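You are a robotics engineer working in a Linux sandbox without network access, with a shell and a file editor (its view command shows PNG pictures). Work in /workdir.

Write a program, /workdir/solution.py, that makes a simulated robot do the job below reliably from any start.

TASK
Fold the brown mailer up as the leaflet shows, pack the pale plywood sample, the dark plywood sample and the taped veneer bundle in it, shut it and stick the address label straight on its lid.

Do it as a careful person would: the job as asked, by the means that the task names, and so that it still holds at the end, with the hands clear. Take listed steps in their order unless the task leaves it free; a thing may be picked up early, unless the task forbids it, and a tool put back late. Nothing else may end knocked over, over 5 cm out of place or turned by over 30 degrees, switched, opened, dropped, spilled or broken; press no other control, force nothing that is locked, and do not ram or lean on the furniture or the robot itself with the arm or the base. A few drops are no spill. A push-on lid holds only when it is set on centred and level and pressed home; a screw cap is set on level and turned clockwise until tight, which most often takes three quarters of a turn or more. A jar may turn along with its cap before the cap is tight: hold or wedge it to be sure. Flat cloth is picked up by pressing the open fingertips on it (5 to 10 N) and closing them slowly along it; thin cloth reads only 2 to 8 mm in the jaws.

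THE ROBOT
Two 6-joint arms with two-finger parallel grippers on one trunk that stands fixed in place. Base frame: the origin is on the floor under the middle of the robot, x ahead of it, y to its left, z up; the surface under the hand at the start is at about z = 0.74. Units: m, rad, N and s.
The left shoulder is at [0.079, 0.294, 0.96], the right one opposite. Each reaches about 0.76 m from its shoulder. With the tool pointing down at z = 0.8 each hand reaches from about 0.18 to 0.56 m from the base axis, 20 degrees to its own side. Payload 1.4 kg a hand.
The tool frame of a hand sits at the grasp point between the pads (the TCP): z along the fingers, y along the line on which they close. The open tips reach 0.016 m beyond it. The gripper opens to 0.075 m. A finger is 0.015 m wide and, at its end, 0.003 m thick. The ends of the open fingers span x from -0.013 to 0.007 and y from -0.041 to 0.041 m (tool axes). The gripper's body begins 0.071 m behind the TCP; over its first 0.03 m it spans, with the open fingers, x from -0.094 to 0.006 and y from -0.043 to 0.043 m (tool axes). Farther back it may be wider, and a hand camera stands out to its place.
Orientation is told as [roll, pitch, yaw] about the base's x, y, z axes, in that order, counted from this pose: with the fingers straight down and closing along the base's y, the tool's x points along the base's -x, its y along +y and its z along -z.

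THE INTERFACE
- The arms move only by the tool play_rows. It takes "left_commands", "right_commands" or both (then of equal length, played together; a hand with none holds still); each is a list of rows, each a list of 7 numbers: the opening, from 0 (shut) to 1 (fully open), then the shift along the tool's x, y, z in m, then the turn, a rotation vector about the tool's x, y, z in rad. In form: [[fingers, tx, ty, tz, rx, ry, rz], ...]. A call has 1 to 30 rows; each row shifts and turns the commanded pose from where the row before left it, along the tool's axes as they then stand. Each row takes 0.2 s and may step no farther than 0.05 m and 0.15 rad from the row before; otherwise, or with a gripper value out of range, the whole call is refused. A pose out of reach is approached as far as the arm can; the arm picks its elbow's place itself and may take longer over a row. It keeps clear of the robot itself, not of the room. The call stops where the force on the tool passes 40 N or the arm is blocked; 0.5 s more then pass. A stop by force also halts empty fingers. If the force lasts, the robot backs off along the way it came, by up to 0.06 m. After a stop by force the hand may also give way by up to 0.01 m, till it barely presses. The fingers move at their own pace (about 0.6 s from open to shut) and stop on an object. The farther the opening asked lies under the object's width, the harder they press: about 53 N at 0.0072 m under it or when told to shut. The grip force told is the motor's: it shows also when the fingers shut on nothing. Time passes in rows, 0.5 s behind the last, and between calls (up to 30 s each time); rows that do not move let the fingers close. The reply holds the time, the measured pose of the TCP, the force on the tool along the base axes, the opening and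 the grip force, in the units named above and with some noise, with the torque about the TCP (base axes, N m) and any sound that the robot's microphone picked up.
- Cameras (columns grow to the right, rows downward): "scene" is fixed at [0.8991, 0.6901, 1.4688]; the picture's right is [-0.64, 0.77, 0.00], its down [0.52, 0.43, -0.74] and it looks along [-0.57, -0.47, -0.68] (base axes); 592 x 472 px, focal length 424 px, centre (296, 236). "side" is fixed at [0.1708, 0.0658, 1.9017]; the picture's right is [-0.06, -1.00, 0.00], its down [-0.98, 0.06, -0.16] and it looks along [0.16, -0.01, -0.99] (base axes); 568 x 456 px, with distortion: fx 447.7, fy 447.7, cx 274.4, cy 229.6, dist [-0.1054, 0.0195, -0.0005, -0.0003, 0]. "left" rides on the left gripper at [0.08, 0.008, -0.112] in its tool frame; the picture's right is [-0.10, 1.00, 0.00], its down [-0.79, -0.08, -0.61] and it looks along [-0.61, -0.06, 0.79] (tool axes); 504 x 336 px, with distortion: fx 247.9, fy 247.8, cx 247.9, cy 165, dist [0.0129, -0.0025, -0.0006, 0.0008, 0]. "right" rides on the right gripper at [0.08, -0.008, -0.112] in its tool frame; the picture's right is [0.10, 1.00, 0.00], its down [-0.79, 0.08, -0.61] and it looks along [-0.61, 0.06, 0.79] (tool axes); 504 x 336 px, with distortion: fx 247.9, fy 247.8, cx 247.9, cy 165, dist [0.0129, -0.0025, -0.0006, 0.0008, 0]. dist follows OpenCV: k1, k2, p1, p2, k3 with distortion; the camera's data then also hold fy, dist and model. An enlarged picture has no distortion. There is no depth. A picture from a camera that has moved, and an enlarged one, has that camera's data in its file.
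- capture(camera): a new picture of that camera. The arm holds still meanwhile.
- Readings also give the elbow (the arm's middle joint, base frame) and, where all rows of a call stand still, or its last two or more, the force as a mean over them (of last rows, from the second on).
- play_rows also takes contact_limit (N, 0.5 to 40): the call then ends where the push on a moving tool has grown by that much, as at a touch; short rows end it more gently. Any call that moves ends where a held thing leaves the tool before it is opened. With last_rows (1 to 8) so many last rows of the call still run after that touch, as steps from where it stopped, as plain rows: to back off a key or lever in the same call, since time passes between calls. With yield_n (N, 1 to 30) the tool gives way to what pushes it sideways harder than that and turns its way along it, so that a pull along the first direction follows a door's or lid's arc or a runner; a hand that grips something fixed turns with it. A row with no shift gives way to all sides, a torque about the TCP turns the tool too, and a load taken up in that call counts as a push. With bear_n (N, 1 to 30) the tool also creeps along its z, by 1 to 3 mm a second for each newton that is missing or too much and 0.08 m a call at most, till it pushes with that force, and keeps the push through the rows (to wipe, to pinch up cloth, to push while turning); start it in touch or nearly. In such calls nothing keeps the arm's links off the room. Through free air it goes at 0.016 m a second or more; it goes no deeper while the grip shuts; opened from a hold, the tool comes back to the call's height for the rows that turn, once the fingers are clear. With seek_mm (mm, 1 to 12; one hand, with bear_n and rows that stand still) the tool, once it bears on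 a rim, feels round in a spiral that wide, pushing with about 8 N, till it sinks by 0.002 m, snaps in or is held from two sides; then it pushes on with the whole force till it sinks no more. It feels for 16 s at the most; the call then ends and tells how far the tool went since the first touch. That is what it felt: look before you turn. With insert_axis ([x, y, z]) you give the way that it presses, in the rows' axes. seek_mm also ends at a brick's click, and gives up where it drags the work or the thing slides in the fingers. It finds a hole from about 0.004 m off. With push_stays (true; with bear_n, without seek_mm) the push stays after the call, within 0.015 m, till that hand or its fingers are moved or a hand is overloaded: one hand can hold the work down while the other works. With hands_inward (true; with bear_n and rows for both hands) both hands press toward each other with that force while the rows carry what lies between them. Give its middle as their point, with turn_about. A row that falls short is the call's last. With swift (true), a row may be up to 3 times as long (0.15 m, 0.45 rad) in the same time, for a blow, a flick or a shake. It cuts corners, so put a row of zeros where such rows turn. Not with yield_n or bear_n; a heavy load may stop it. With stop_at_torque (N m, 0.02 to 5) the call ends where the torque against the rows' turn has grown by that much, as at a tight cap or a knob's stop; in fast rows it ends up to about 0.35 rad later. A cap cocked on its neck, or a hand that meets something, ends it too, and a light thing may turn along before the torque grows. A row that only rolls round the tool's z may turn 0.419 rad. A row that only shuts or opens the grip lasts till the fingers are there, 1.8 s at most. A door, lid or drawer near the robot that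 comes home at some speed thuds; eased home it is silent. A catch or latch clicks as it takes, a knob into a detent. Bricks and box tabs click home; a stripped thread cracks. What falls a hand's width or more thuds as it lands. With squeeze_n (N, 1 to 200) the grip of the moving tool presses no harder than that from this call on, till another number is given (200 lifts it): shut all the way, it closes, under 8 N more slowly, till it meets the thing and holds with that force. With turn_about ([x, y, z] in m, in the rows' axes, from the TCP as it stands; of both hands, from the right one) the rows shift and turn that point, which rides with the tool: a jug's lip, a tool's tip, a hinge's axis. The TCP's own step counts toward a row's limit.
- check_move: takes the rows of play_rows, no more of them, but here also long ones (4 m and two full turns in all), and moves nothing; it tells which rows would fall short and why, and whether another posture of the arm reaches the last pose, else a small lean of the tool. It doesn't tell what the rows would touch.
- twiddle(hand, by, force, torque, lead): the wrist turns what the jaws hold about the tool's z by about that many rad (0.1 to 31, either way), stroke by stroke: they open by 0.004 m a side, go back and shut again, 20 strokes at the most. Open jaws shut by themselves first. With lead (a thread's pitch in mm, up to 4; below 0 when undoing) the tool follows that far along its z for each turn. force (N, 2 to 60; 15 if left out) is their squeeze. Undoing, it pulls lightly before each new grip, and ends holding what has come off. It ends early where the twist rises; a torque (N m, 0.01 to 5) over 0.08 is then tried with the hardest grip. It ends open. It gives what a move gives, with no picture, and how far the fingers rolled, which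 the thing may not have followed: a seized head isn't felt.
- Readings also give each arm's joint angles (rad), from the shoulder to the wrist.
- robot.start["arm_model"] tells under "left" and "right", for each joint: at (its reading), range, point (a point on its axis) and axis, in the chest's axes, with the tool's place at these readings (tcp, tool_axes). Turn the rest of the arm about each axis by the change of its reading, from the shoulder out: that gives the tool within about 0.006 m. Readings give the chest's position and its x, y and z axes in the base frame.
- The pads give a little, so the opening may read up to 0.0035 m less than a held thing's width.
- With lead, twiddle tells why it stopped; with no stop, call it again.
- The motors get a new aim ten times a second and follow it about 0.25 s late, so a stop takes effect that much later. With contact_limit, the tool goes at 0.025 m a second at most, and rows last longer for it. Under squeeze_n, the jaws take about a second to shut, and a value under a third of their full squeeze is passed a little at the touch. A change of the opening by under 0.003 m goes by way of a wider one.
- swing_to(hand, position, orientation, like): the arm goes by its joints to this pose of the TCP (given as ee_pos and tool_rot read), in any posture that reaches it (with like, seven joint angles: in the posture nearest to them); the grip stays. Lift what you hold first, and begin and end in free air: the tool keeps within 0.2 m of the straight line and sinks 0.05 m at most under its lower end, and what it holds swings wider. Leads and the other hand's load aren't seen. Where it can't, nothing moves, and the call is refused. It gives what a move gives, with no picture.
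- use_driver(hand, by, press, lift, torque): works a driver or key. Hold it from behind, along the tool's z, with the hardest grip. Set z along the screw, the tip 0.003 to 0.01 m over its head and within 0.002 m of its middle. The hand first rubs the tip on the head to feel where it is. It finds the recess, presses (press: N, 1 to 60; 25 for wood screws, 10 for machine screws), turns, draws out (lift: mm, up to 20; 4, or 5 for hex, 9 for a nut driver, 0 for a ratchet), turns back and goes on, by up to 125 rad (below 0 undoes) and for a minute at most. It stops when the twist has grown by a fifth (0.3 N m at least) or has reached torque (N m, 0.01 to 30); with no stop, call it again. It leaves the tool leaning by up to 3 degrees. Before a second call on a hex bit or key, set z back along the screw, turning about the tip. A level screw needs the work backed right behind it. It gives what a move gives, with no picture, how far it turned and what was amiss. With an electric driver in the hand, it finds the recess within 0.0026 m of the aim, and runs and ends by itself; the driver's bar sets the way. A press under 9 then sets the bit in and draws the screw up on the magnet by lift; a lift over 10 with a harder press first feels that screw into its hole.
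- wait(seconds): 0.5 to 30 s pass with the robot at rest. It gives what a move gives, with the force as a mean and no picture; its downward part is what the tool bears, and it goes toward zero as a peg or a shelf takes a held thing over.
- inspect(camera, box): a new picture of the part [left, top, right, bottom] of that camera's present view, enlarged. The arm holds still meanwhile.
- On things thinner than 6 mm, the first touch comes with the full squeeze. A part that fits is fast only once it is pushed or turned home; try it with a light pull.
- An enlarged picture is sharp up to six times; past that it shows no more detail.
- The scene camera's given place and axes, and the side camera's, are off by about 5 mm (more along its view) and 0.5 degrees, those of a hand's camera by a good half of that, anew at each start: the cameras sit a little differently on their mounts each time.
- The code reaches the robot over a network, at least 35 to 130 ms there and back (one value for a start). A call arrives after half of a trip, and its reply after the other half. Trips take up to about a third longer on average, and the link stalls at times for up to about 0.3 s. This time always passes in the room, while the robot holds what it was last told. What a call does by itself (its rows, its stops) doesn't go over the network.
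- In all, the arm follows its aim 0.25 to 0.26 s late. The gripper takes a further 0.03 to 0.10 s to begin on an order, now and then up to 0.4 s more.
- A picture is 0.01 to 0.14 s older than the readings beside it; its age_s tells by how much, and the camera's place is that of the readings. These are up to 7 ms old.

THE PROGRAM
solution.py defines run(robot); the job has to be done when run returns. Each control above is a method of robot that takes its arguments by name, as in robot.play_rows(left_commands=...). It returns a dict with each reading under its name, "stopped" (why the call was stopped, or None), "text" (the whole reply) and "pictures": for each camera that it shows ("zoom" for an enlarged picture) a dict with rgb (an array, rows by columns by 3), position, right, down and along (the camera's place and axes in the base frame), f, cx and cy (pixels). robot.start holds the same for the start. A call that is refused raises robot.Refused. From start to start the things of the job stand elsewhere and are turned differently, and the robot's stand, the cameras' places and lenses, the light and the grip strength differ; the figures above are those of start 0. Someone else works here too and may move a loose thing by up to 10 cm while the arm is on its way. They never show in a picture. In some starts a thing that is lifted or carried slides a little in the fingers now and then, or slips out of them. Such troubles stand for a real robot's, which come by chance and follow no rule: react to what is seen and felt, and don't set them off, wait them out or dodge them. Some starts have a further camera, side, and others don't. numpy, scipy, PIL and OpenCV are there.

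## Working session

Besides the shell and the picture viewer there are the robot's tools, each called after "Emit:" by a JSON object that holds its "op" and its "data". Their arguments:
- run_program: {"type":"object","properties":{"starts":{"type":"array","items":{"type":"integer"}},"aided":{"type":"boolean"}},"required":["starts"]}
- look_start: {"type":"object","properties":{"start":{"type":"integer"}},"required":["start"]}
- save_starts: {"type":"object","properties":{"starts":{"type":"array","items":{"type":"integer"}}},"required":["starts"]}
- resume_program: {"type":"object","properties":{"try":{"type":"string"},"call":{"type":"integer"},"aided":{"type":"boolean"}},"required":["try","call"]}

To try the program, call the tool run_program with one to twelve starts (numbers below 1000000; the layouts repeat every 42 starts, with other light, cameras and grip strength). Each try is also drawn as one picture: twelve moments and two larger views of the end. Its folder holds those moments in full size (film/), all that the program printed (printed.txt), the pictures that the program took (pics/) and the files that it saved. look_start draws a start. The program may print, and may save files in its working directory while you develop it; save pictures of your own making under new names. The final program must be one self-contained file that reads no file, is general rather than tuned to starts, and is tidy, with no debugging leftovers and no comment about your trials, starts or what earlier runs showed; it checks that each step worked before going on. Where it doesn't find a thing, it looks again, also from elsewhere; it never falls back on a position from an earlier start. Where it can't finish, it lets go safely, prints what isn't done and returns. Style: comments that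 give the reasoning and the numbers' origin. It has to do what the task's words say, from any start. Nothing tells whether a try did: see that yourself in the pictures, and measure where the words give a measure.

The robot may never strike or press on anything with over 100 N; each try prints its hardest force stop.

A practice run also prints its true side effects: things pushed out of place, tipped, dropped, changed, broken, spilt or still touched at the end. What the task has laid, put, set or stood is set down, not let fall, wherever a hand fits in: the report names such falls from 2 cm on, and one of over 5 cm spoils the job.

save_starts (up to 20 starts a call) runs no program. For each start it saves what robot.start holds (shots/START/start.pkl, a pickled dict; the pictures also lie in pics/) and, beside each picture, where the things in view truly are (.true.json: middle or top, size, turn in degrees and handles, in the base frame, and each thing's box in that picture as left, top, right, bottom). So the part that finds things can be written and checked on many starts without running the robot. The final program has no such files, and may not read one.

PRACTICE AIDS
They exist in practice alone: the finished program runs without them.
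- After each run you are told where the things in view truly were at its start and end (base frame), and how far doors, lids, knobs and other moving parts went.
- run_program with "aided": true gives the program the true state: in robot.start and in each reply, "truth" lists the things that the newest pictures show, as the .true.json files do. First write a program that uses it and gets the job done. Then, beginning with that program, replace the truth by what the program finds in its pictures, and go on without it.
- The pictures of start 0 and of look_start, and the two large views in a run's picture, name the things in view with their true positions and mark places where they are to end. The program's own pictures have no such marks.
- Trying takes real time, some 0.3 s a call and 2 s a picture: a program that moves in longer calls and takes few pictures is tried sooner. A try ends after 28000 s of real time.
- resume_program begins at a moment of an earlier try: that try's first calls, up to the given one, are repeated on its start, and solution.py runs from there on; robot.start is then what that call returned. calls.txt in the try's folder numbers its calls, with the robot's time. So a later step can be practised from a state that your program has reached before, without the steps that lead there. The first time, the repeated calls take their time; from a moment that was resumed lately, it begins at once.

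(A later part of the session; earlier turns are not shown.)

```bash
cd /workdir; for s in 33 75 117 159 37 79; do echo == $s; grep -E "^(ANG|RETRY|FAIL)" runs/051_start$s/log.txt | tr -d "'{}:," | cut -c1-150 | uniq -f2 | tail -12; done
```

```text
== 33
ANG 508.4 fw 80 lfe -7 rfe 94 liw 15 bw 75 lbe -12 riw 17 rbe 92 l -6
ANG 555.2 fw 80 lfe -7 rfe 94 liw 15 bw 75 lbe 92 riw 17 rbe 92 l -6
ANG 605.5 fw 79 lfe 95 rfe 94 liw 15 bw 75 lbe 92 riw 17 rbe 92 l -6
ANG 659.4 fw 79 lfe 95 rfe 94 liw 15 bw 85 lbe 92 riw 17 rbe 92 l -6
ANG 701.3 fw 86 lfe 95 rfe 94 liw 15 bw 81 lbe 92 riw 17 rbe 92 l -7
ANG 755.0 fw 79 lfe 76 rfe 76 liw 15 bw 44 lbe 98 riw 16 rbe 92 l 29
ANG 789.3 fw 79 lfe 77 rfe 76 liw 15 bw 65 lbe 98 riw 17 rbe 92 l 27
ANG 823.6 fw 86 lfe 77 rfe 76 liw 15 bw 65 lbe 98 riw 17 rbe 92 l 27
RETRY no plan
ANG 823.6 fw 86 lfe 77 rfe 76 liw 15 bw 65 lbe 98 riw 17 rbe 92 l 27
FAIL gave up
ANG 823.6 fw 86 lfe 77 rfe 76 liw 15 bw 65 lbe 98 riw 17 rbe 92 l 27
== 75
ANG 580.3 lfe -10 fw 81 liw 15 rfe 95 lbe 92 bw 80 riw 15 rbe 93
ANG 629.2 lfe -10 fw 81 liw 15 rfe 93 lbe 74 bw 62 riw 15 rbe 93
ANG 684.0 lfe 95 fw 81 liw 15 rfe 93 lbe 74 bw 63 riw 15 rbe 75
ANG 700.3 lfe 95 fw 80 liw 15 rfe 93 lbe 74 bw 66 riw 15 rbe 75
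ANG 735.9 lfe 95 fw 80 liw 15 rfe 93 lbe 74 bw 85 riw 15 rbe 75
ANG 780.2 lfe 95 fw 86 liw 15 rfe 93 lbe 74 bw 74 riw 15 rbe 76
ANG 838.7 lfe 94 fw 70 liw 16 rfe 77 lbe 90 bw 81 riw 15 rbe 76
ANG 878.3 lfe 94 fw 70 liw 16 rfe 77 lbe 90 bw 85 riw 16 rbe 76
ANG 911.3 lfe 94 fw 87 liw 16 rfe 77 lbe 90 bw 85 riw 16 rbe 76
ANG 964.4 lfe 77 fw 74 liw 16 rfe 77 lbe 93 bw 75 riw 15 rbe 86
FAIL gave up
ANG 964.4 lfe 77 fw 74 liw 16 rfe 77 lbe 93 bw 75 riw 15 rbe 86
== 117
ANG 627.5 riw 15 fw 85 lfe -18 rfe 93 rbe 92 liw 16 lbe 90 bw 78
ANG 679.4 riw 15 fw 79 lfe 96 rfe 93 rbe 92 liw 16 lbe 90 bw 75
ANG 694.2 riw 15 fw 78 lfe 96 rfe 93 rbe 92 liw 16 lbe 90 bw 76
ANG 735.9 riw 15 fw 78 lfe 96 rfe 93 rbe 92 liw 16 lbe 90 bw 87
ANG 781.4 riw 15 fw 90 lfe 96 rfe 93 rbe 91 liw 16 lbe 90 bw 76
RETRY stopped
ANG 837.3 riw 16 fw 89 lfe 90 rfe 93 low 51 rbe 91 lwt 22 liw 72 lbe 89 bw 80
ANG 874.3 riw 16 fw 73 lfe 90 rfe 92 low 40 rbe 91 lwt 16 liw 56 lbe 90 bw 69
ANG 910.9 riw 16 fw 73 lfe 90 rfe 92 low 40 rbe 91 lwt 16 liw 56 lbe 90 bw 58 l -2
ANG 967.6 riw 16 fw 72 lfe 96 rfe 92 low 62 rbe 91 lwt 25 liw 71 lbe 90 bw 65
FAIL gave up
ANG 967.6 riw 16 fw 72 lfe 96 rfe 92 low 62 rbe 91 lwt 25 liw 71 lbe 90 bw 65
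== 159
ANG 582.1 lfe -39 liw 15 riw 15 rbe 91 rfe 41 lbe -13 fw 88 bw 72
ANG 628.9 lfe -39 liw 15 riw 15 rbe 91 rfe 96 lbe -13 fw 88 bw 72
ANG 682.0 lfe -39 liw 15 riw 15 rbe 91 rfe 96 lbe 95 fw 88 bw 78
ANG 736.8 lfe 91 liw 15 riw 15 rbe 91 rfe 96 lbe 95 fw 91 bw 77
ANG 786.3 lfe 91 liw 15 riw 15 rbe 91 rfe 96 lbe 95 fw 77 bw 77
ANG 824.9 lfe 91 liw 15 riw 15 rbe 91 rfe 96 lbe 95 fw 92 bw 76
ANG 875.9 lfe 80 liw 15 riw 14 rbe 91 rfe 78 lbe 96 fw 77 bw 77
ANG 912.7 lfe 80 liw 15 riw 14 rbe 91 rfe 78 lbe 96 fw 77 bw 87
ANG 956.0 lfe 80 liw 15 riw 14 rbe 91 rfe 78 lbe 96 fw 92 bw 83
ANG 1016.6 lfe 80 liw 15 riw 75 rwt 31 row 52 rbe 88 rfe 90 lbe 96 fw 87 bw 80
FAIL gave up
ANG 1016.6 lfe 80 liw 15 riw 75 rwt 31 row 52 rbe 88 rfe 90 lbe 96 fw 87 bw 80
== 37
ANG 225.9 rbe -5 bw 70 fw 12
ANG 291.6 rbe -5 bw 74 fw 46
ANG 349.8 rfe -11 lfe -11 rbe -5 bw 74 fw 87
ANG 368.7 rfe -11 lfe -11 rbe -5 bw 74 fw 85
ANG 397.5 riw 16 rfe -11 lfe -11 rbe -5 bw 74 fw 84
ANG 426.9 riw 16 liw 16 rfe -11 lfe -11 rbe -5 bw 74 fw 84
ANG 474.1 riw 16 liw 16 rfe -11 lfe -11 rbe 90 bw 74 fw 84
ANG 526.4 riw 16 liw 16 rfe 6 lfe -11 rbe 90 bw 74 fw 86
ANG 572.8 riw 16 liw 16 rfe 9 lfe -11 rbe 90 bw 74 fw 85
ANG 619.8 riw 16 liw 16 rfe 8 lfe -11 rbe 90 bw 74 fw 87
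FAIL gave up
ANG 619.8 riw 16 liw 16 rfe 8 lfe -11 rbe 90 bw 74 fw 87
== 79
ANG 533.0 lfe -30 fw 86 liw 16 rfe 94 lbe -3 riw 16 rbe 93 bw 72
ANG 585.4 lfe -30 fw 86 liw 16 rfe 94 lbe 92 riw 16 rbe 93 bw 77
ANG 643.1 lfe 100 fw 82 liw 16 rfe 94 lbe 92 riw 16 rbe 93 bw 77
ANG 661.9 lfe 100 fw 82 liw 16 rfe 94 lbe 92 riw 16 rbe 93 bw 76
ANG 695.4 lfe 100 fw 82 liw 16 rfe 94 lbe 92 riw 16 rbe 93 bw 83
ANG 735.1 lfe 100 fw 92 liw 16 rfe 94 lbe 92 riw 16 rbe 93 bw 76
ANG 784.3 lfe 100 fw 91 liw 16 rfe 90 lbe 92 row 57 rwt 30 riw 74 rbe 89 bw 82
ANG 817.8 lfe 100 fw 75 liw 16 rfe 90 lbe 92 row 51 rwt 27 riw 66 rbe 89 bw 83
ANG 861.4 lfe 100 fw 92 liw 16 rfe 90 lbe 92 row 52 rwt 30 riw 72 rbe 89 bw 75
ANG 911.8 lfe 100 fw 88 liw 16 rfe 82 lbe 92 row 12 rwt 29 riw 71 rbe 88 bw 75
FAIL gave up
ANG 911.8 lfe 100 fw 88 liw 16 rfe 82 lbe 92 row 12 rwt 29 riw 71 rbe 88 bw 75
```

```bash
cd /workdir; awk '/^ANG 735.1/,/^ANG 784.3/' runs/051_start79/log.txt | cut -c1-190; echo; awk '/^ANG 701.3/,/^ANG 755.0/' runs/051_start33/log.txt | cut -c1-190 | head -24
```

```text
ANG 735.1 {'lfe': 100, 'fw': 92, 'liw': 16, 'rfe': 94, 'lbe': 92, 'riw': 16, 'rbe': 93, 'bw': 76}
   no pose left 0
plan roll r 13.8 right [ 88. -12.  85.] [ 0.   0.3 -0.9] [ 0.  -0.9 -0.3] hold [-44.    0.    4.5] [ 0.   0.4 -0.9] 0
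hold 745.8 L[-46 -4 5] d[-2 -4 1] F[2 0 22] 
under 748.9 R[224 -15 3] d[-1 -3 -4] F[1 -1 1] riw=18
roll0 750.9 R[202 -15 54] d[-3 -3 -1] F[-1 0 -1] riw=32 row=15 rwt=7
roll1 752.3 R[170 -13 90] d[-2 -1 1] F[2 2 -2] o36 riw=36 row=38
roll2 753.9 R[125 -14 109] d[-3 -2 2] F[2 0 1] o64 riw=38 row=61 rwt=9
roll3 755.8 R[85 -14 103] d[-3 -2 -3] F[1 -3 1] o64 row=85
roll4 757.1 R[73 -13 92] d[3 -1 -8] F[2 -1 1] o62 riw=45 row=90 rwt=13
roll5 758.5 R[66 -13 77] d[7 -1 -8] F[1 0 1] o62 riw=69 rwt=16
roll6 760.6 R[61 -13 59] d[3 -1 -4] F[0 -1 3] o53 rbe=99 riw=98 rwt=14
roll7 762.1 R[62 -13 55] d[-3 -1 15] F[3 -4 10] o44 rfe=108 riw=110 rwt=4
roll7 763.0 R[62 -13 54] d[-3 -1 15] F[1 -2 11] o43 rfe=100
roll7 763.8 R[63 -12 52] d[-2 0 13] F[3 -4 15] o43 rbe=97 riw=112 rwt=7
   !! the right forearm leant on something, up to 8 N
roll8 764.9 R[75 -13 26] d[-4 -1 0] F[4 -7 3] o32 box[0 1 1]0/0 bw=79 rbe=90 rfe=94 riw=125 rwt=26
   !! the right forearm leant on something, up to 6 N
roll9 765.8 R[82 -12 26] d[-7 1 2] F[-3 2 6] o27 riw=123 rwt=33
shut 767.5 L[-45 -4 5] d[-1 -4 1] F[2 0 21] R[88 -13 24] d[-1 0 0] F[0 -2 4] o15 rfe=91 rwt=45
hard 770.0 L[-45 -4 5] d[-1 -4 1] F[0 0 21] R[90 -13 23] d[1 0 -1] F[-1 -1 4] o8 bw=82 rwt=57
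down 771.6 R[90 -12 24] d[-1 1 1] F[1 -1 11] o8 
up 776.3 R[87 -14 83] d[-1 -2 -1] F[0 0 -1] o24 box[0 0 1]0/0 riw=74 row=58 rwt=30
done 778.1 L[-49 -20 43] d[-3 -3 -2] F[1 4 0] R[87 -14 83] d[-1 -2 -1] F[0 0 -1] o24 
ANG 784.3 {'lfe': 100, 'fw': 91, 'liw': 16, 'rfe': 90, 'lbe': 92, 'row': 57, 'rwt': 30, 'riw': 74, 'rbe': 89, 'bw': 82}

ANG 701.3 {'fw': 86, 'lfe': 95, 'rfe': 94, 'liw': 15, 'bw': 81, 'lbe': 92, 'riw': 17, 'rbe': 92, 'l': -7}
   no pose left 0
plan roll r 10.2 right [ 88. -12.  85.] [ 0.   0.3 -0.9] [ 0.  -0.9 -0.3] hold [-44.    0.    4.5] [ 0.5  0.  -0.9] 56
   !! the left forearm leant on something, up to 5 N
   !! the left forearm leant on something, up to 9 N
   !! the left forearm leant on something, up to 12 N
   !! the left forearm leant on something, up to 15 N
hold 714.1 L[-47 34 10] d[-3 34 6] F[0 4 15] o55 box[28 4 1]-6/0 bw=29 l=10 lbe=138 lfe=71
under 716.9 R[224 -10 10] d[0 2 4] F[-1 1 1] riw=14 rwt=-2
roll0 718.9 R[201 -13 62] d[-5 -1 6] F[0 0 -1] riw=16
roll1 720.3 R[169 -14 91] d[-3 -2 2] F[1 0 -2] o36 
roll2 721.9 R[126 -15 104] d[-1 -3 -4] F[1 0 -1] o64 
roll3 723.7 R[88 -14 97] d[1 -2 -10] F[0 -3 0] o64 
roll4 724.9 R[75 -12 90] d[5 0 -10] F[2 -1 0] o62 rfe=109
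roll5 726.3 R[69 -14 71] d[10 -2 -14] F[0 -1 -2] o62 rfe=102
roll6 728.4 R[67 -17 53] d[10 -5 -10] F[0 -2 0] o52 
roll6 729.2 R[65 -17 54] d[8 -5 -9] F[1 -1 0] o52 rfe=104
roll6 730.0 R[62 -14 56] d[5 -2 -7] F[1 -1 1] o52 rfe=108
roll7 731.5 R[61 -10 43] d[-3 2 3] F[3 -2 0] o42 rfe=114
roll8 732.5 R[74 -6 34] d[-5 6 8] F[3 -2 0] o28 
roll8 733.3 R[74 -5 33] d[-4 7 8] F[0 -1 1] o28 rfe=110
roll8 734.1 R[74 -5 34] d[-5 7 8] F[0 1 2] o28 
roll9 735.0 R[91 -16 22] d[1 -3 -1] F[-2 1 -1] o18 rfe=92
shut 736.9 L[-46 33 10] d[-2 33 6] F[-1 4 17] o55 R[91 -16 22] d[1 -3 -1] F[-1 1 0] 
```

```bash
cd /workdir; awk '/^ANG 956.0/,/^ANG 1016.6/' runs/051_start159/log.txt | cut -c1-170; echo; awk '/^ANG 781.4/,/^ANG 837.3/' runs/051_start117/log.txt | cut -c1-190 | head -34
```

```text
ANG 956.0 {'lfe': 80, 'liw': 15, 'riw': 14, 'rbe': 91, 'rfe': 78, 'lbe': 96, 'fw': 92, 'bw': 83}
   no pose left 0
plan roll r 11.0 right [ 88. -12.  85.] [ 0.   0.3 -0.9] [ 0.  -0.9 -0.3] hold [-44.    0.    4.5] [ 0.5  0.  -0.9] 56
hold 970.1 L[-45 1 7] d[-1 1 2] F[-1 -2 20] o56 bw=80
under 972.9 R[229 -16 5] d[2 -5 -2] F[0 0 2] rwt=-1
roll0 974.8 R[206 -15 57] d[0 -3 1] F[1 1 -2] fw=90 riw=31 row=14 rwt=7
roll1 976.2 R[173 -14 91] d[1 -2 2] F[1 0 -2] o36 fw=87 rfe=81 riw=37 row=35 rwt=10
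roll2 977.8 R[126 -13 111] d[-2 -1 3] F[2 -2 2] o64 rfe=86 riw=40 row=59
roll3 979.6 R[86 -13 106] d[-1 -1 0] F[1 1 2] o64 rfe=88 riw=47 row=76 rwt=13
roll4 981.3 R[70 -12 96] d[0 0 -4] F[1 -1 2] o62 row=88
roll5 982.7 R[65 -12 82] d[5 1 -4] F[0 -1 1] o62 rfe=90 riw=68
roll6 984.2 R[64 -14 56] d[7 -2 -8] F[1 -2 4] o52 rbe=88 riw=108 row=84
roll6 985.0 R[63 -15 56] d[5 -3 -8] F[1 0 1] o52 
roll6 985.7 R[63 -15 55] d[5 -3 -8] F[1 -1 1] o52 rwt=11
   !! stopped in row 4 (right hand): the held thing left the tool; the commanded pose is now the measured one
roll7 987.5 R[85 -14 36] d[0 0 0] F[0 0 0] o42 rfe=94 riw=125 row=89
   q [ 35.  32. 109.  21.  97.  39.]
roll7 989.8 R[64 -12 40] d[-1 -1 0] F[3 -1 2] o42 
roll8 991.1 R[77 -12 32] d[-2 0 6] F[3 -2 4] o28 rfe=92 riw=128 rwt=23
   !! stopped in row 1 (right hand): the held thing left the tool; the commanded pose is now the measured one
roll8 991.9 R[90 -13 32] d[0 0 0] F[0 1 0] o29 box[0 0 2]0/0 
   q [ 37.  36. 102.  30. 104.  41.]
roll8 994.2 R[77 -13 32] d[-1 0 6] F[1 -1 5] o28 box[0 0 1]0/0 
roll8 995.0 R[77 -12 29] d[-1 0 3] F[1 -3 5] o28 rwt=27
roll9 996.3 R[86 -11 28] d[-5 1 5] F[1 -2 2] o19 riw=125 rwt=40
shut 998.1 L[-45 1 7] d[0 1 2] F[-1 1 19] o56 R[90 -12 27] d[-1 0 4] F[2 -1 3] o10 rbe=90 rfe=90 rwt=53
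hard 1001.0 L[-45 2 7] d[0 1 2] F[1 -1 18] o56 R[90 -12 27] d[-1 0 4] F[1 -1 3] o8 riw=122 rwt=58
down 1002.5 R[89 -12 29] d[-1 0 2] F[1 -1 9] o8 
up 1006.5 R[88 -12 85] d[0 0 0] F[1 0 -1] o23 riw=75 row=52 rwt=31
done 1008.3 L[-66 -3 40] d[-1 -3 -4] F[2 1 -2] o56 R[88 -12 85] d[0 0 0] F[1 0 0] o23 
ANG 1016.6 {'lfe': 80, 'liw': 15, 'riw': 75, 'rwt': 31, 'row': 52, 'rbe': 88, 'rfe': 90, 'lbe': 96, 'fw': 87, 'bw': 80}

ANG 781.4 {'riw': 15, 'fw': 90, 'lfe': 96, 'rfe': 93, 'rbe': 91, 'liw': 16, 'lbe': 90, 'bw': 76}
   no pose right 0
plan roll l 9.9 left [-88.   0.  85.] [ 0.   0.5 -0.9] [ 0.  -0.9 -0.5] hold [44.   0.   4.5] [-0.5  0.  -0.9] 56
hold 796.4 R[44 1 8] d[0 1 3] F[0 -2 20] o56 box[0 0 1]0/0 fw=90
under 799.3 L[-226 -3 5] d[-1 -3 -1] F[-2 1 2] 
roll0 801.2 L[-205 -1 56] d[1 -1 1] F[0 1 -2] liw=32 low=14 lwt=6
roll1 802.6 L[-171 -2 91] d[1 -2 2] F[-2 0 -1] o36 liw=39 low=36 lwt=9
roll2 804.2 L[-125 -2 110] d[2 -2 3] F[-2 -2 2] o64 liw=42 low=60
roll3 806.0 L[-85 -1 105] d[2 -1 -2] F[-2 -1 3] o64 liw=49 low=77 lwt=12
roll4 807.2 L[-71 -1 96] d[-1 -1 -4] F[0 0 2] o62 low=89
roll5 808.7 L[-65 -1 80] d[-6 -1 -5] F[0 1 2] o62 liw=73
roll6 810.3 L[-61 -4 57] d[-4 -4 -6] F[-1 -1 2] o53 liw=105 low=86
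   !! stopped in row 4 (left hand): the held thing left the tool; the commanded pose is now the measured one
roll7 812.1 L[-83 -3 37] d[0 0 0] F[-1 -2 1] o46 box[1 0 1]0/0 liw=122 low=90
   q [ 28.  43.  97.  31.  63. -70.]
roll7 814.9 L[-64 -2 40] d[1 -2 0] F[2 2 3] o42 bw=78 liw=124
roll8 816.2 L[-75 -2 33] d[5 -2 7] F[-3 -5 10] o33 liw=122 lwt=24
roll8 817.0 L[-77 -1 33] d[2 -1 7] F[-3 -5 9] o30 liw=119 lwt=30
roll8 818.4 L[-78 0 33] d[1 0 7] F[-3 -6 12] o28 lfe=94 liw=117 lwt=36
roll9 819.8 L[-84 -1 32] d[6 0 8] F[0 -4 11] o23 bw=80 lwt=40
roll9 820.6 L[-86 -1 31] d[5 -1 7] F[0 -5 8] o21 lwt=43
   !! stopped in row 1 (left hand): the held thing left the tool; the commanded pose is now the measured one
roll9 822.6 L[-96 0 29] d[0 0 0] F[1 1 0] o19 box[1 0 2]0/0 lfe=90 liw=122
   q [ 27.  43.  98.  30.  63. -70.]
   !! stopped in row 2 (left hand): the held thing left the tool; the commanded pose is now the measured one
 823.4 R[42 0 6] d[0 0 0] F[0 -1 0] o57 box[0 0 2]0/0 
   q [ 28.  43.  98.  30.  63. -69.]
RETRY stopped
ANG 837.3 {'riw': 16, 'fw': 89, 'lfe': 90, 'rfe': 93, 'low': 51, 'rbe': 91, 'lwt': 22, 'liw': 72, 'lbe': 89, 'bw': 80}
```

```bash
cd /workdir; awk '/^ANG 780.2/,/^ANG 838.7/' runs/051_start75/log.txt | cut -c1-150 | head -10; echo; awk '/^ANG 474.1/,/^ANG 526.4/' runs/051_start37/log.txt | cut -c1-150 | head -24; echo;  awk '/^ANG 824.9/,/^ANG 875.9/' runs/051_start159/log.txt | cut -c1-150 | head -8; grep -B12 -A12 "ANG 582.1" runs/051_start159/log.txt | grep -E "^(rfe|plan|in|top|hold)" | cut -c1-130 | head -14
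```

```text
ANG 780.2 {'lfe': 95, 'fw': 86, 'liw': 15, 'rfe': 93, 'lbe': 74, 'bw': 74, 'riw': 15, 'rbe': 76}
   no pose left 0
plan roll r 10.5 right [88.  0. 85.] [ 0.   0.5 -0.9] [ 0.  -0.9 -0.5] hold [-44.    0.    4.5] [ 0.5  0.  -0.9] 56
   !! the left forearm leant on something, up to 5 N
hold 794.6 L[-41 9 7] d[3 9 3] F[0 2 20] o56 box[32 23 2]-13/0 bw=83 fw=63 lbe=92
under 797.5 R[227 0 7] d[1 0 0] F[1 0 2] riw=8 rwt=-4
roll0 799.4 R[202 0 59] d[-3 0 4] F[0 1 -2] riw=15 rwt=-2
roll1 800.8 R[169 -2 89] d[-3 -2 1] F[0 0 -1] o36 
roll2 802.4 R[126 -2 104] d[-1 -2 -3] F[0 0 0] o64 
roll3 804.1 R[90 -4 93] d[3 -4 -13] F[0 0 1] o64 

ANG 474.1 {'riw': 16, 'liw': 16, 'rfe': -11, 'lfe': -11, 'rbe': 90, 'bw': 74, 'fw': 84}
plan rfe 6.1 right 150 hold [-66.  -44.    4.5] [ 0.  0. -1.] 56
hold 487.2 L[-69 -43 5] d[-3 1 0] F[-1 0 19] o56 
in 488.8 R[144 -100 40] d[-1 -3 0] F[0 -1 1] 
in 489.7 R[145 -82 44] d[-1 1 2] F[0 -1 0] 
rfe-12r48x0 490.9 R[149 -63 46] d[-2 0 2] F[1 -3 2] fw=90 rfe=6
rfe11r49x0 492.1 R[146 -50 46] d[-1 -7 0] F[1 -4 1] fw=97 rfe=17
rfe26r49x0 493.0 R[143 -47 46] d[5 -14 -1] F[6 -4 2] box[0 0 2]0/0 fw=101 rwt=1
rfe31r47x1 493.8 R[141 -41 46] d[7 -12 -1] F[6 -6 1] box[-2 3 2]2/0 
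rfe39r48x2 494.5 R[139 -35 46] d[10 -10 -1] F[8 -4 3] box[-4 6 2]3/0 
rfe44r50x3 495.3 R[132 -26 47] d[7 -4 0] F[8 -4 2] box[-8 11 2]6/0 fw=99
rfe57r51x3 496.2 R[125 -23 47] d[11 -6 2] F[9 -3 3] box[-11 13 2]8/0 
rfe65r50x3 497.0 R[122 -21 48] d[15 -5 5] F[13 -5 6] box[-13 14 2]9/0 
rfe69r50x3 497.8 R[117 -22 47] d[14 -7 6] F[11 -4 5] box[-14 15 2]9/0 
rfe74r47x3 498.5 R[115 -22 47] d[16 -7 8] F[14 -3 8] 
top 511.1 L[-74 -36 5] d[-8 8 0] F[-4 2 20] o56 R[115 -22 47] d[16 -7 8] F[14 -3 8] box[-16 15 2]10/0 
   !! stopped in row 5 (right hand): the force on the tool passed its limit at 40 N (the readings are from after the stop); the commanded pose is now 
out 512.6 R[105 -29 41] d[0 0 0] F[0 0 0] box[-21 18 1]14/0 fw=91 rfe=5
   q [ 14.  40. 104.  28.  45. -33.]
out 515.5 R[106 -15 35] d[-10 0 14] F[-1 -5 4] box[-22 19 1]14/0 fw=94 rfe=23
ANG 526.4 {'riw': 16, 'liw': 16, 'rfe': 6, 'lfe': -11, 'rbe': 90, 'bw': 74, 'fw': 86}

ANG 824.9 {'lfe': 91, 'liw': 15, 'riw': 15, 'rbe': 91, 'rfe': 96, 'lbe': 95, 'fw': 92, 'bw': 76}
   no pose left 0
plan roll r 10.3 right [ 88. -12.  85.] [ 0.   0.3 -0.9] [ 0.  -0.9 -0.3] hold [-44.    0.    4.5] [ 0.5  0.  -0.9] 56
   !! the left forearm leant on something, up to 5 N
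   !! the left forearm leant on something, up to 9 N
hold 837.6 L[-43 3 7] d[1 3 3] F[0 0 20] o56 box[26 8 1]-9/0 fw=76 lbe=124
under 840.3 R[225 -12 8] d[0 0 2] F[2 0 3] riw=9 rwt=-3
roll0 842.3 R[202 -15 61] d[-4 -3 5] F[1 1 0] riw=14
in 547.6 R[125 -108 48] d[0 -2 0] F[1 1 1] 
in 548.6 R[135 -97 46] d[1 -2 0] F[0 -2 0] 
rfe-41r52x0 549.8 R[145 -81 46] d[0 -1 0] F[1 1 0] rfe=-18
rfe-20r51x0 550.9 R[150 -64 44] d[0 -2 0] F[0 -3 1] rfe=3
rfe0r50x0 552.1 R[147 -46 43] d[-2 0 1] F[-1 -2 -1] rfe=26
rfe22r49x0 553.3 R[146 -45 41] d[5 -18 -1] F[5 -6 4] box[0 0 2]0/0 
rfe24r48x1 554.0 R[146 -44 40] d[7 -18 -2] F[6 -4 6] rwt=1
rfe24r48x2 554.8 R[146 -43 40] d[7 -16 -1] F[5 -7 2] box[-1 0 2]0/0 rfe=28
rfe26r49x3 555.5 R[145 -37 40] d[7 -12 -1] F[5 -6 2] box[-2 3 2]1/0 
rfe33r50x3 556.3 R[143 -35 40] d[10 -14 -1] F[7 -6 3] box[-2 3 2]2/0 rfe=31
top 568.9 L[-66 -21 5] d[0 1 0] F[-2 0 17] o56 R[143 -35 40] d[10 -14 -1] F[7 -6 3] box[-3 4 1]2/0 fw=92 rfe=62
plan rfe 5.1 right 150 hold [-66.    0.    4.5] [ 0.2 -0.1 -1. ] 56
hold 596.0 L[-66 0 7] d[0 0 3] F[0 1 21] o56 box[0 0 1]0/0 rfe=41
in 597.5 R[151 -47 35] d[0 -1 0] F[0 0 1] 
```

```bash
cd /workdir; ls; wc -l src/*.py tools/*.py
```

```text
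pics
runs
shots
solution.py
src
start0
tools
view
   115 src/dev.py
    91 src/end.py
    28 src/geo.py
    26 src/kin.py
   210 src/lib.py
   126 src/lib_v1.py
   170 src/lib_v3.py
   237 src/ops.py
    30 src/ops_v1.py
   100 src/ops_v2.py
   108 src/ops_v3.py
   237 src/ops_v4.py
   137 src/plan.py
   130 src/vis.py
    47 src/x0.py
    41 src/x1.py
    19 src/x2.py
    21 src/x3.py
    22 src/x4.py
    21 src/x5.py
    18 src/x6.py
    47 src/x7.py
    50 src/x8.py
    52 src/x9.py
    15 src/xc.py
    37 tools/cal.py
    44 tools/cal2.py
    33 tools/cal3.py
    42 tools/design.py
    26 tools/dry.py
    49 tools/fing.py
     6 tools/keep.py
    13 tools/lay.py
    15 tools/mk.py
    50 tools/mock.py
    54 tools/o.py
     6 tools/off.py
    16 tools/parts.py
    60 tools/pl.py
    93 tools/plan.py
     6 tools/rec.py
     8 tools/ser.py
    10 tools/summ.py
    17 tools/t1.py
    29 tools/vz.py
  2712 total
```

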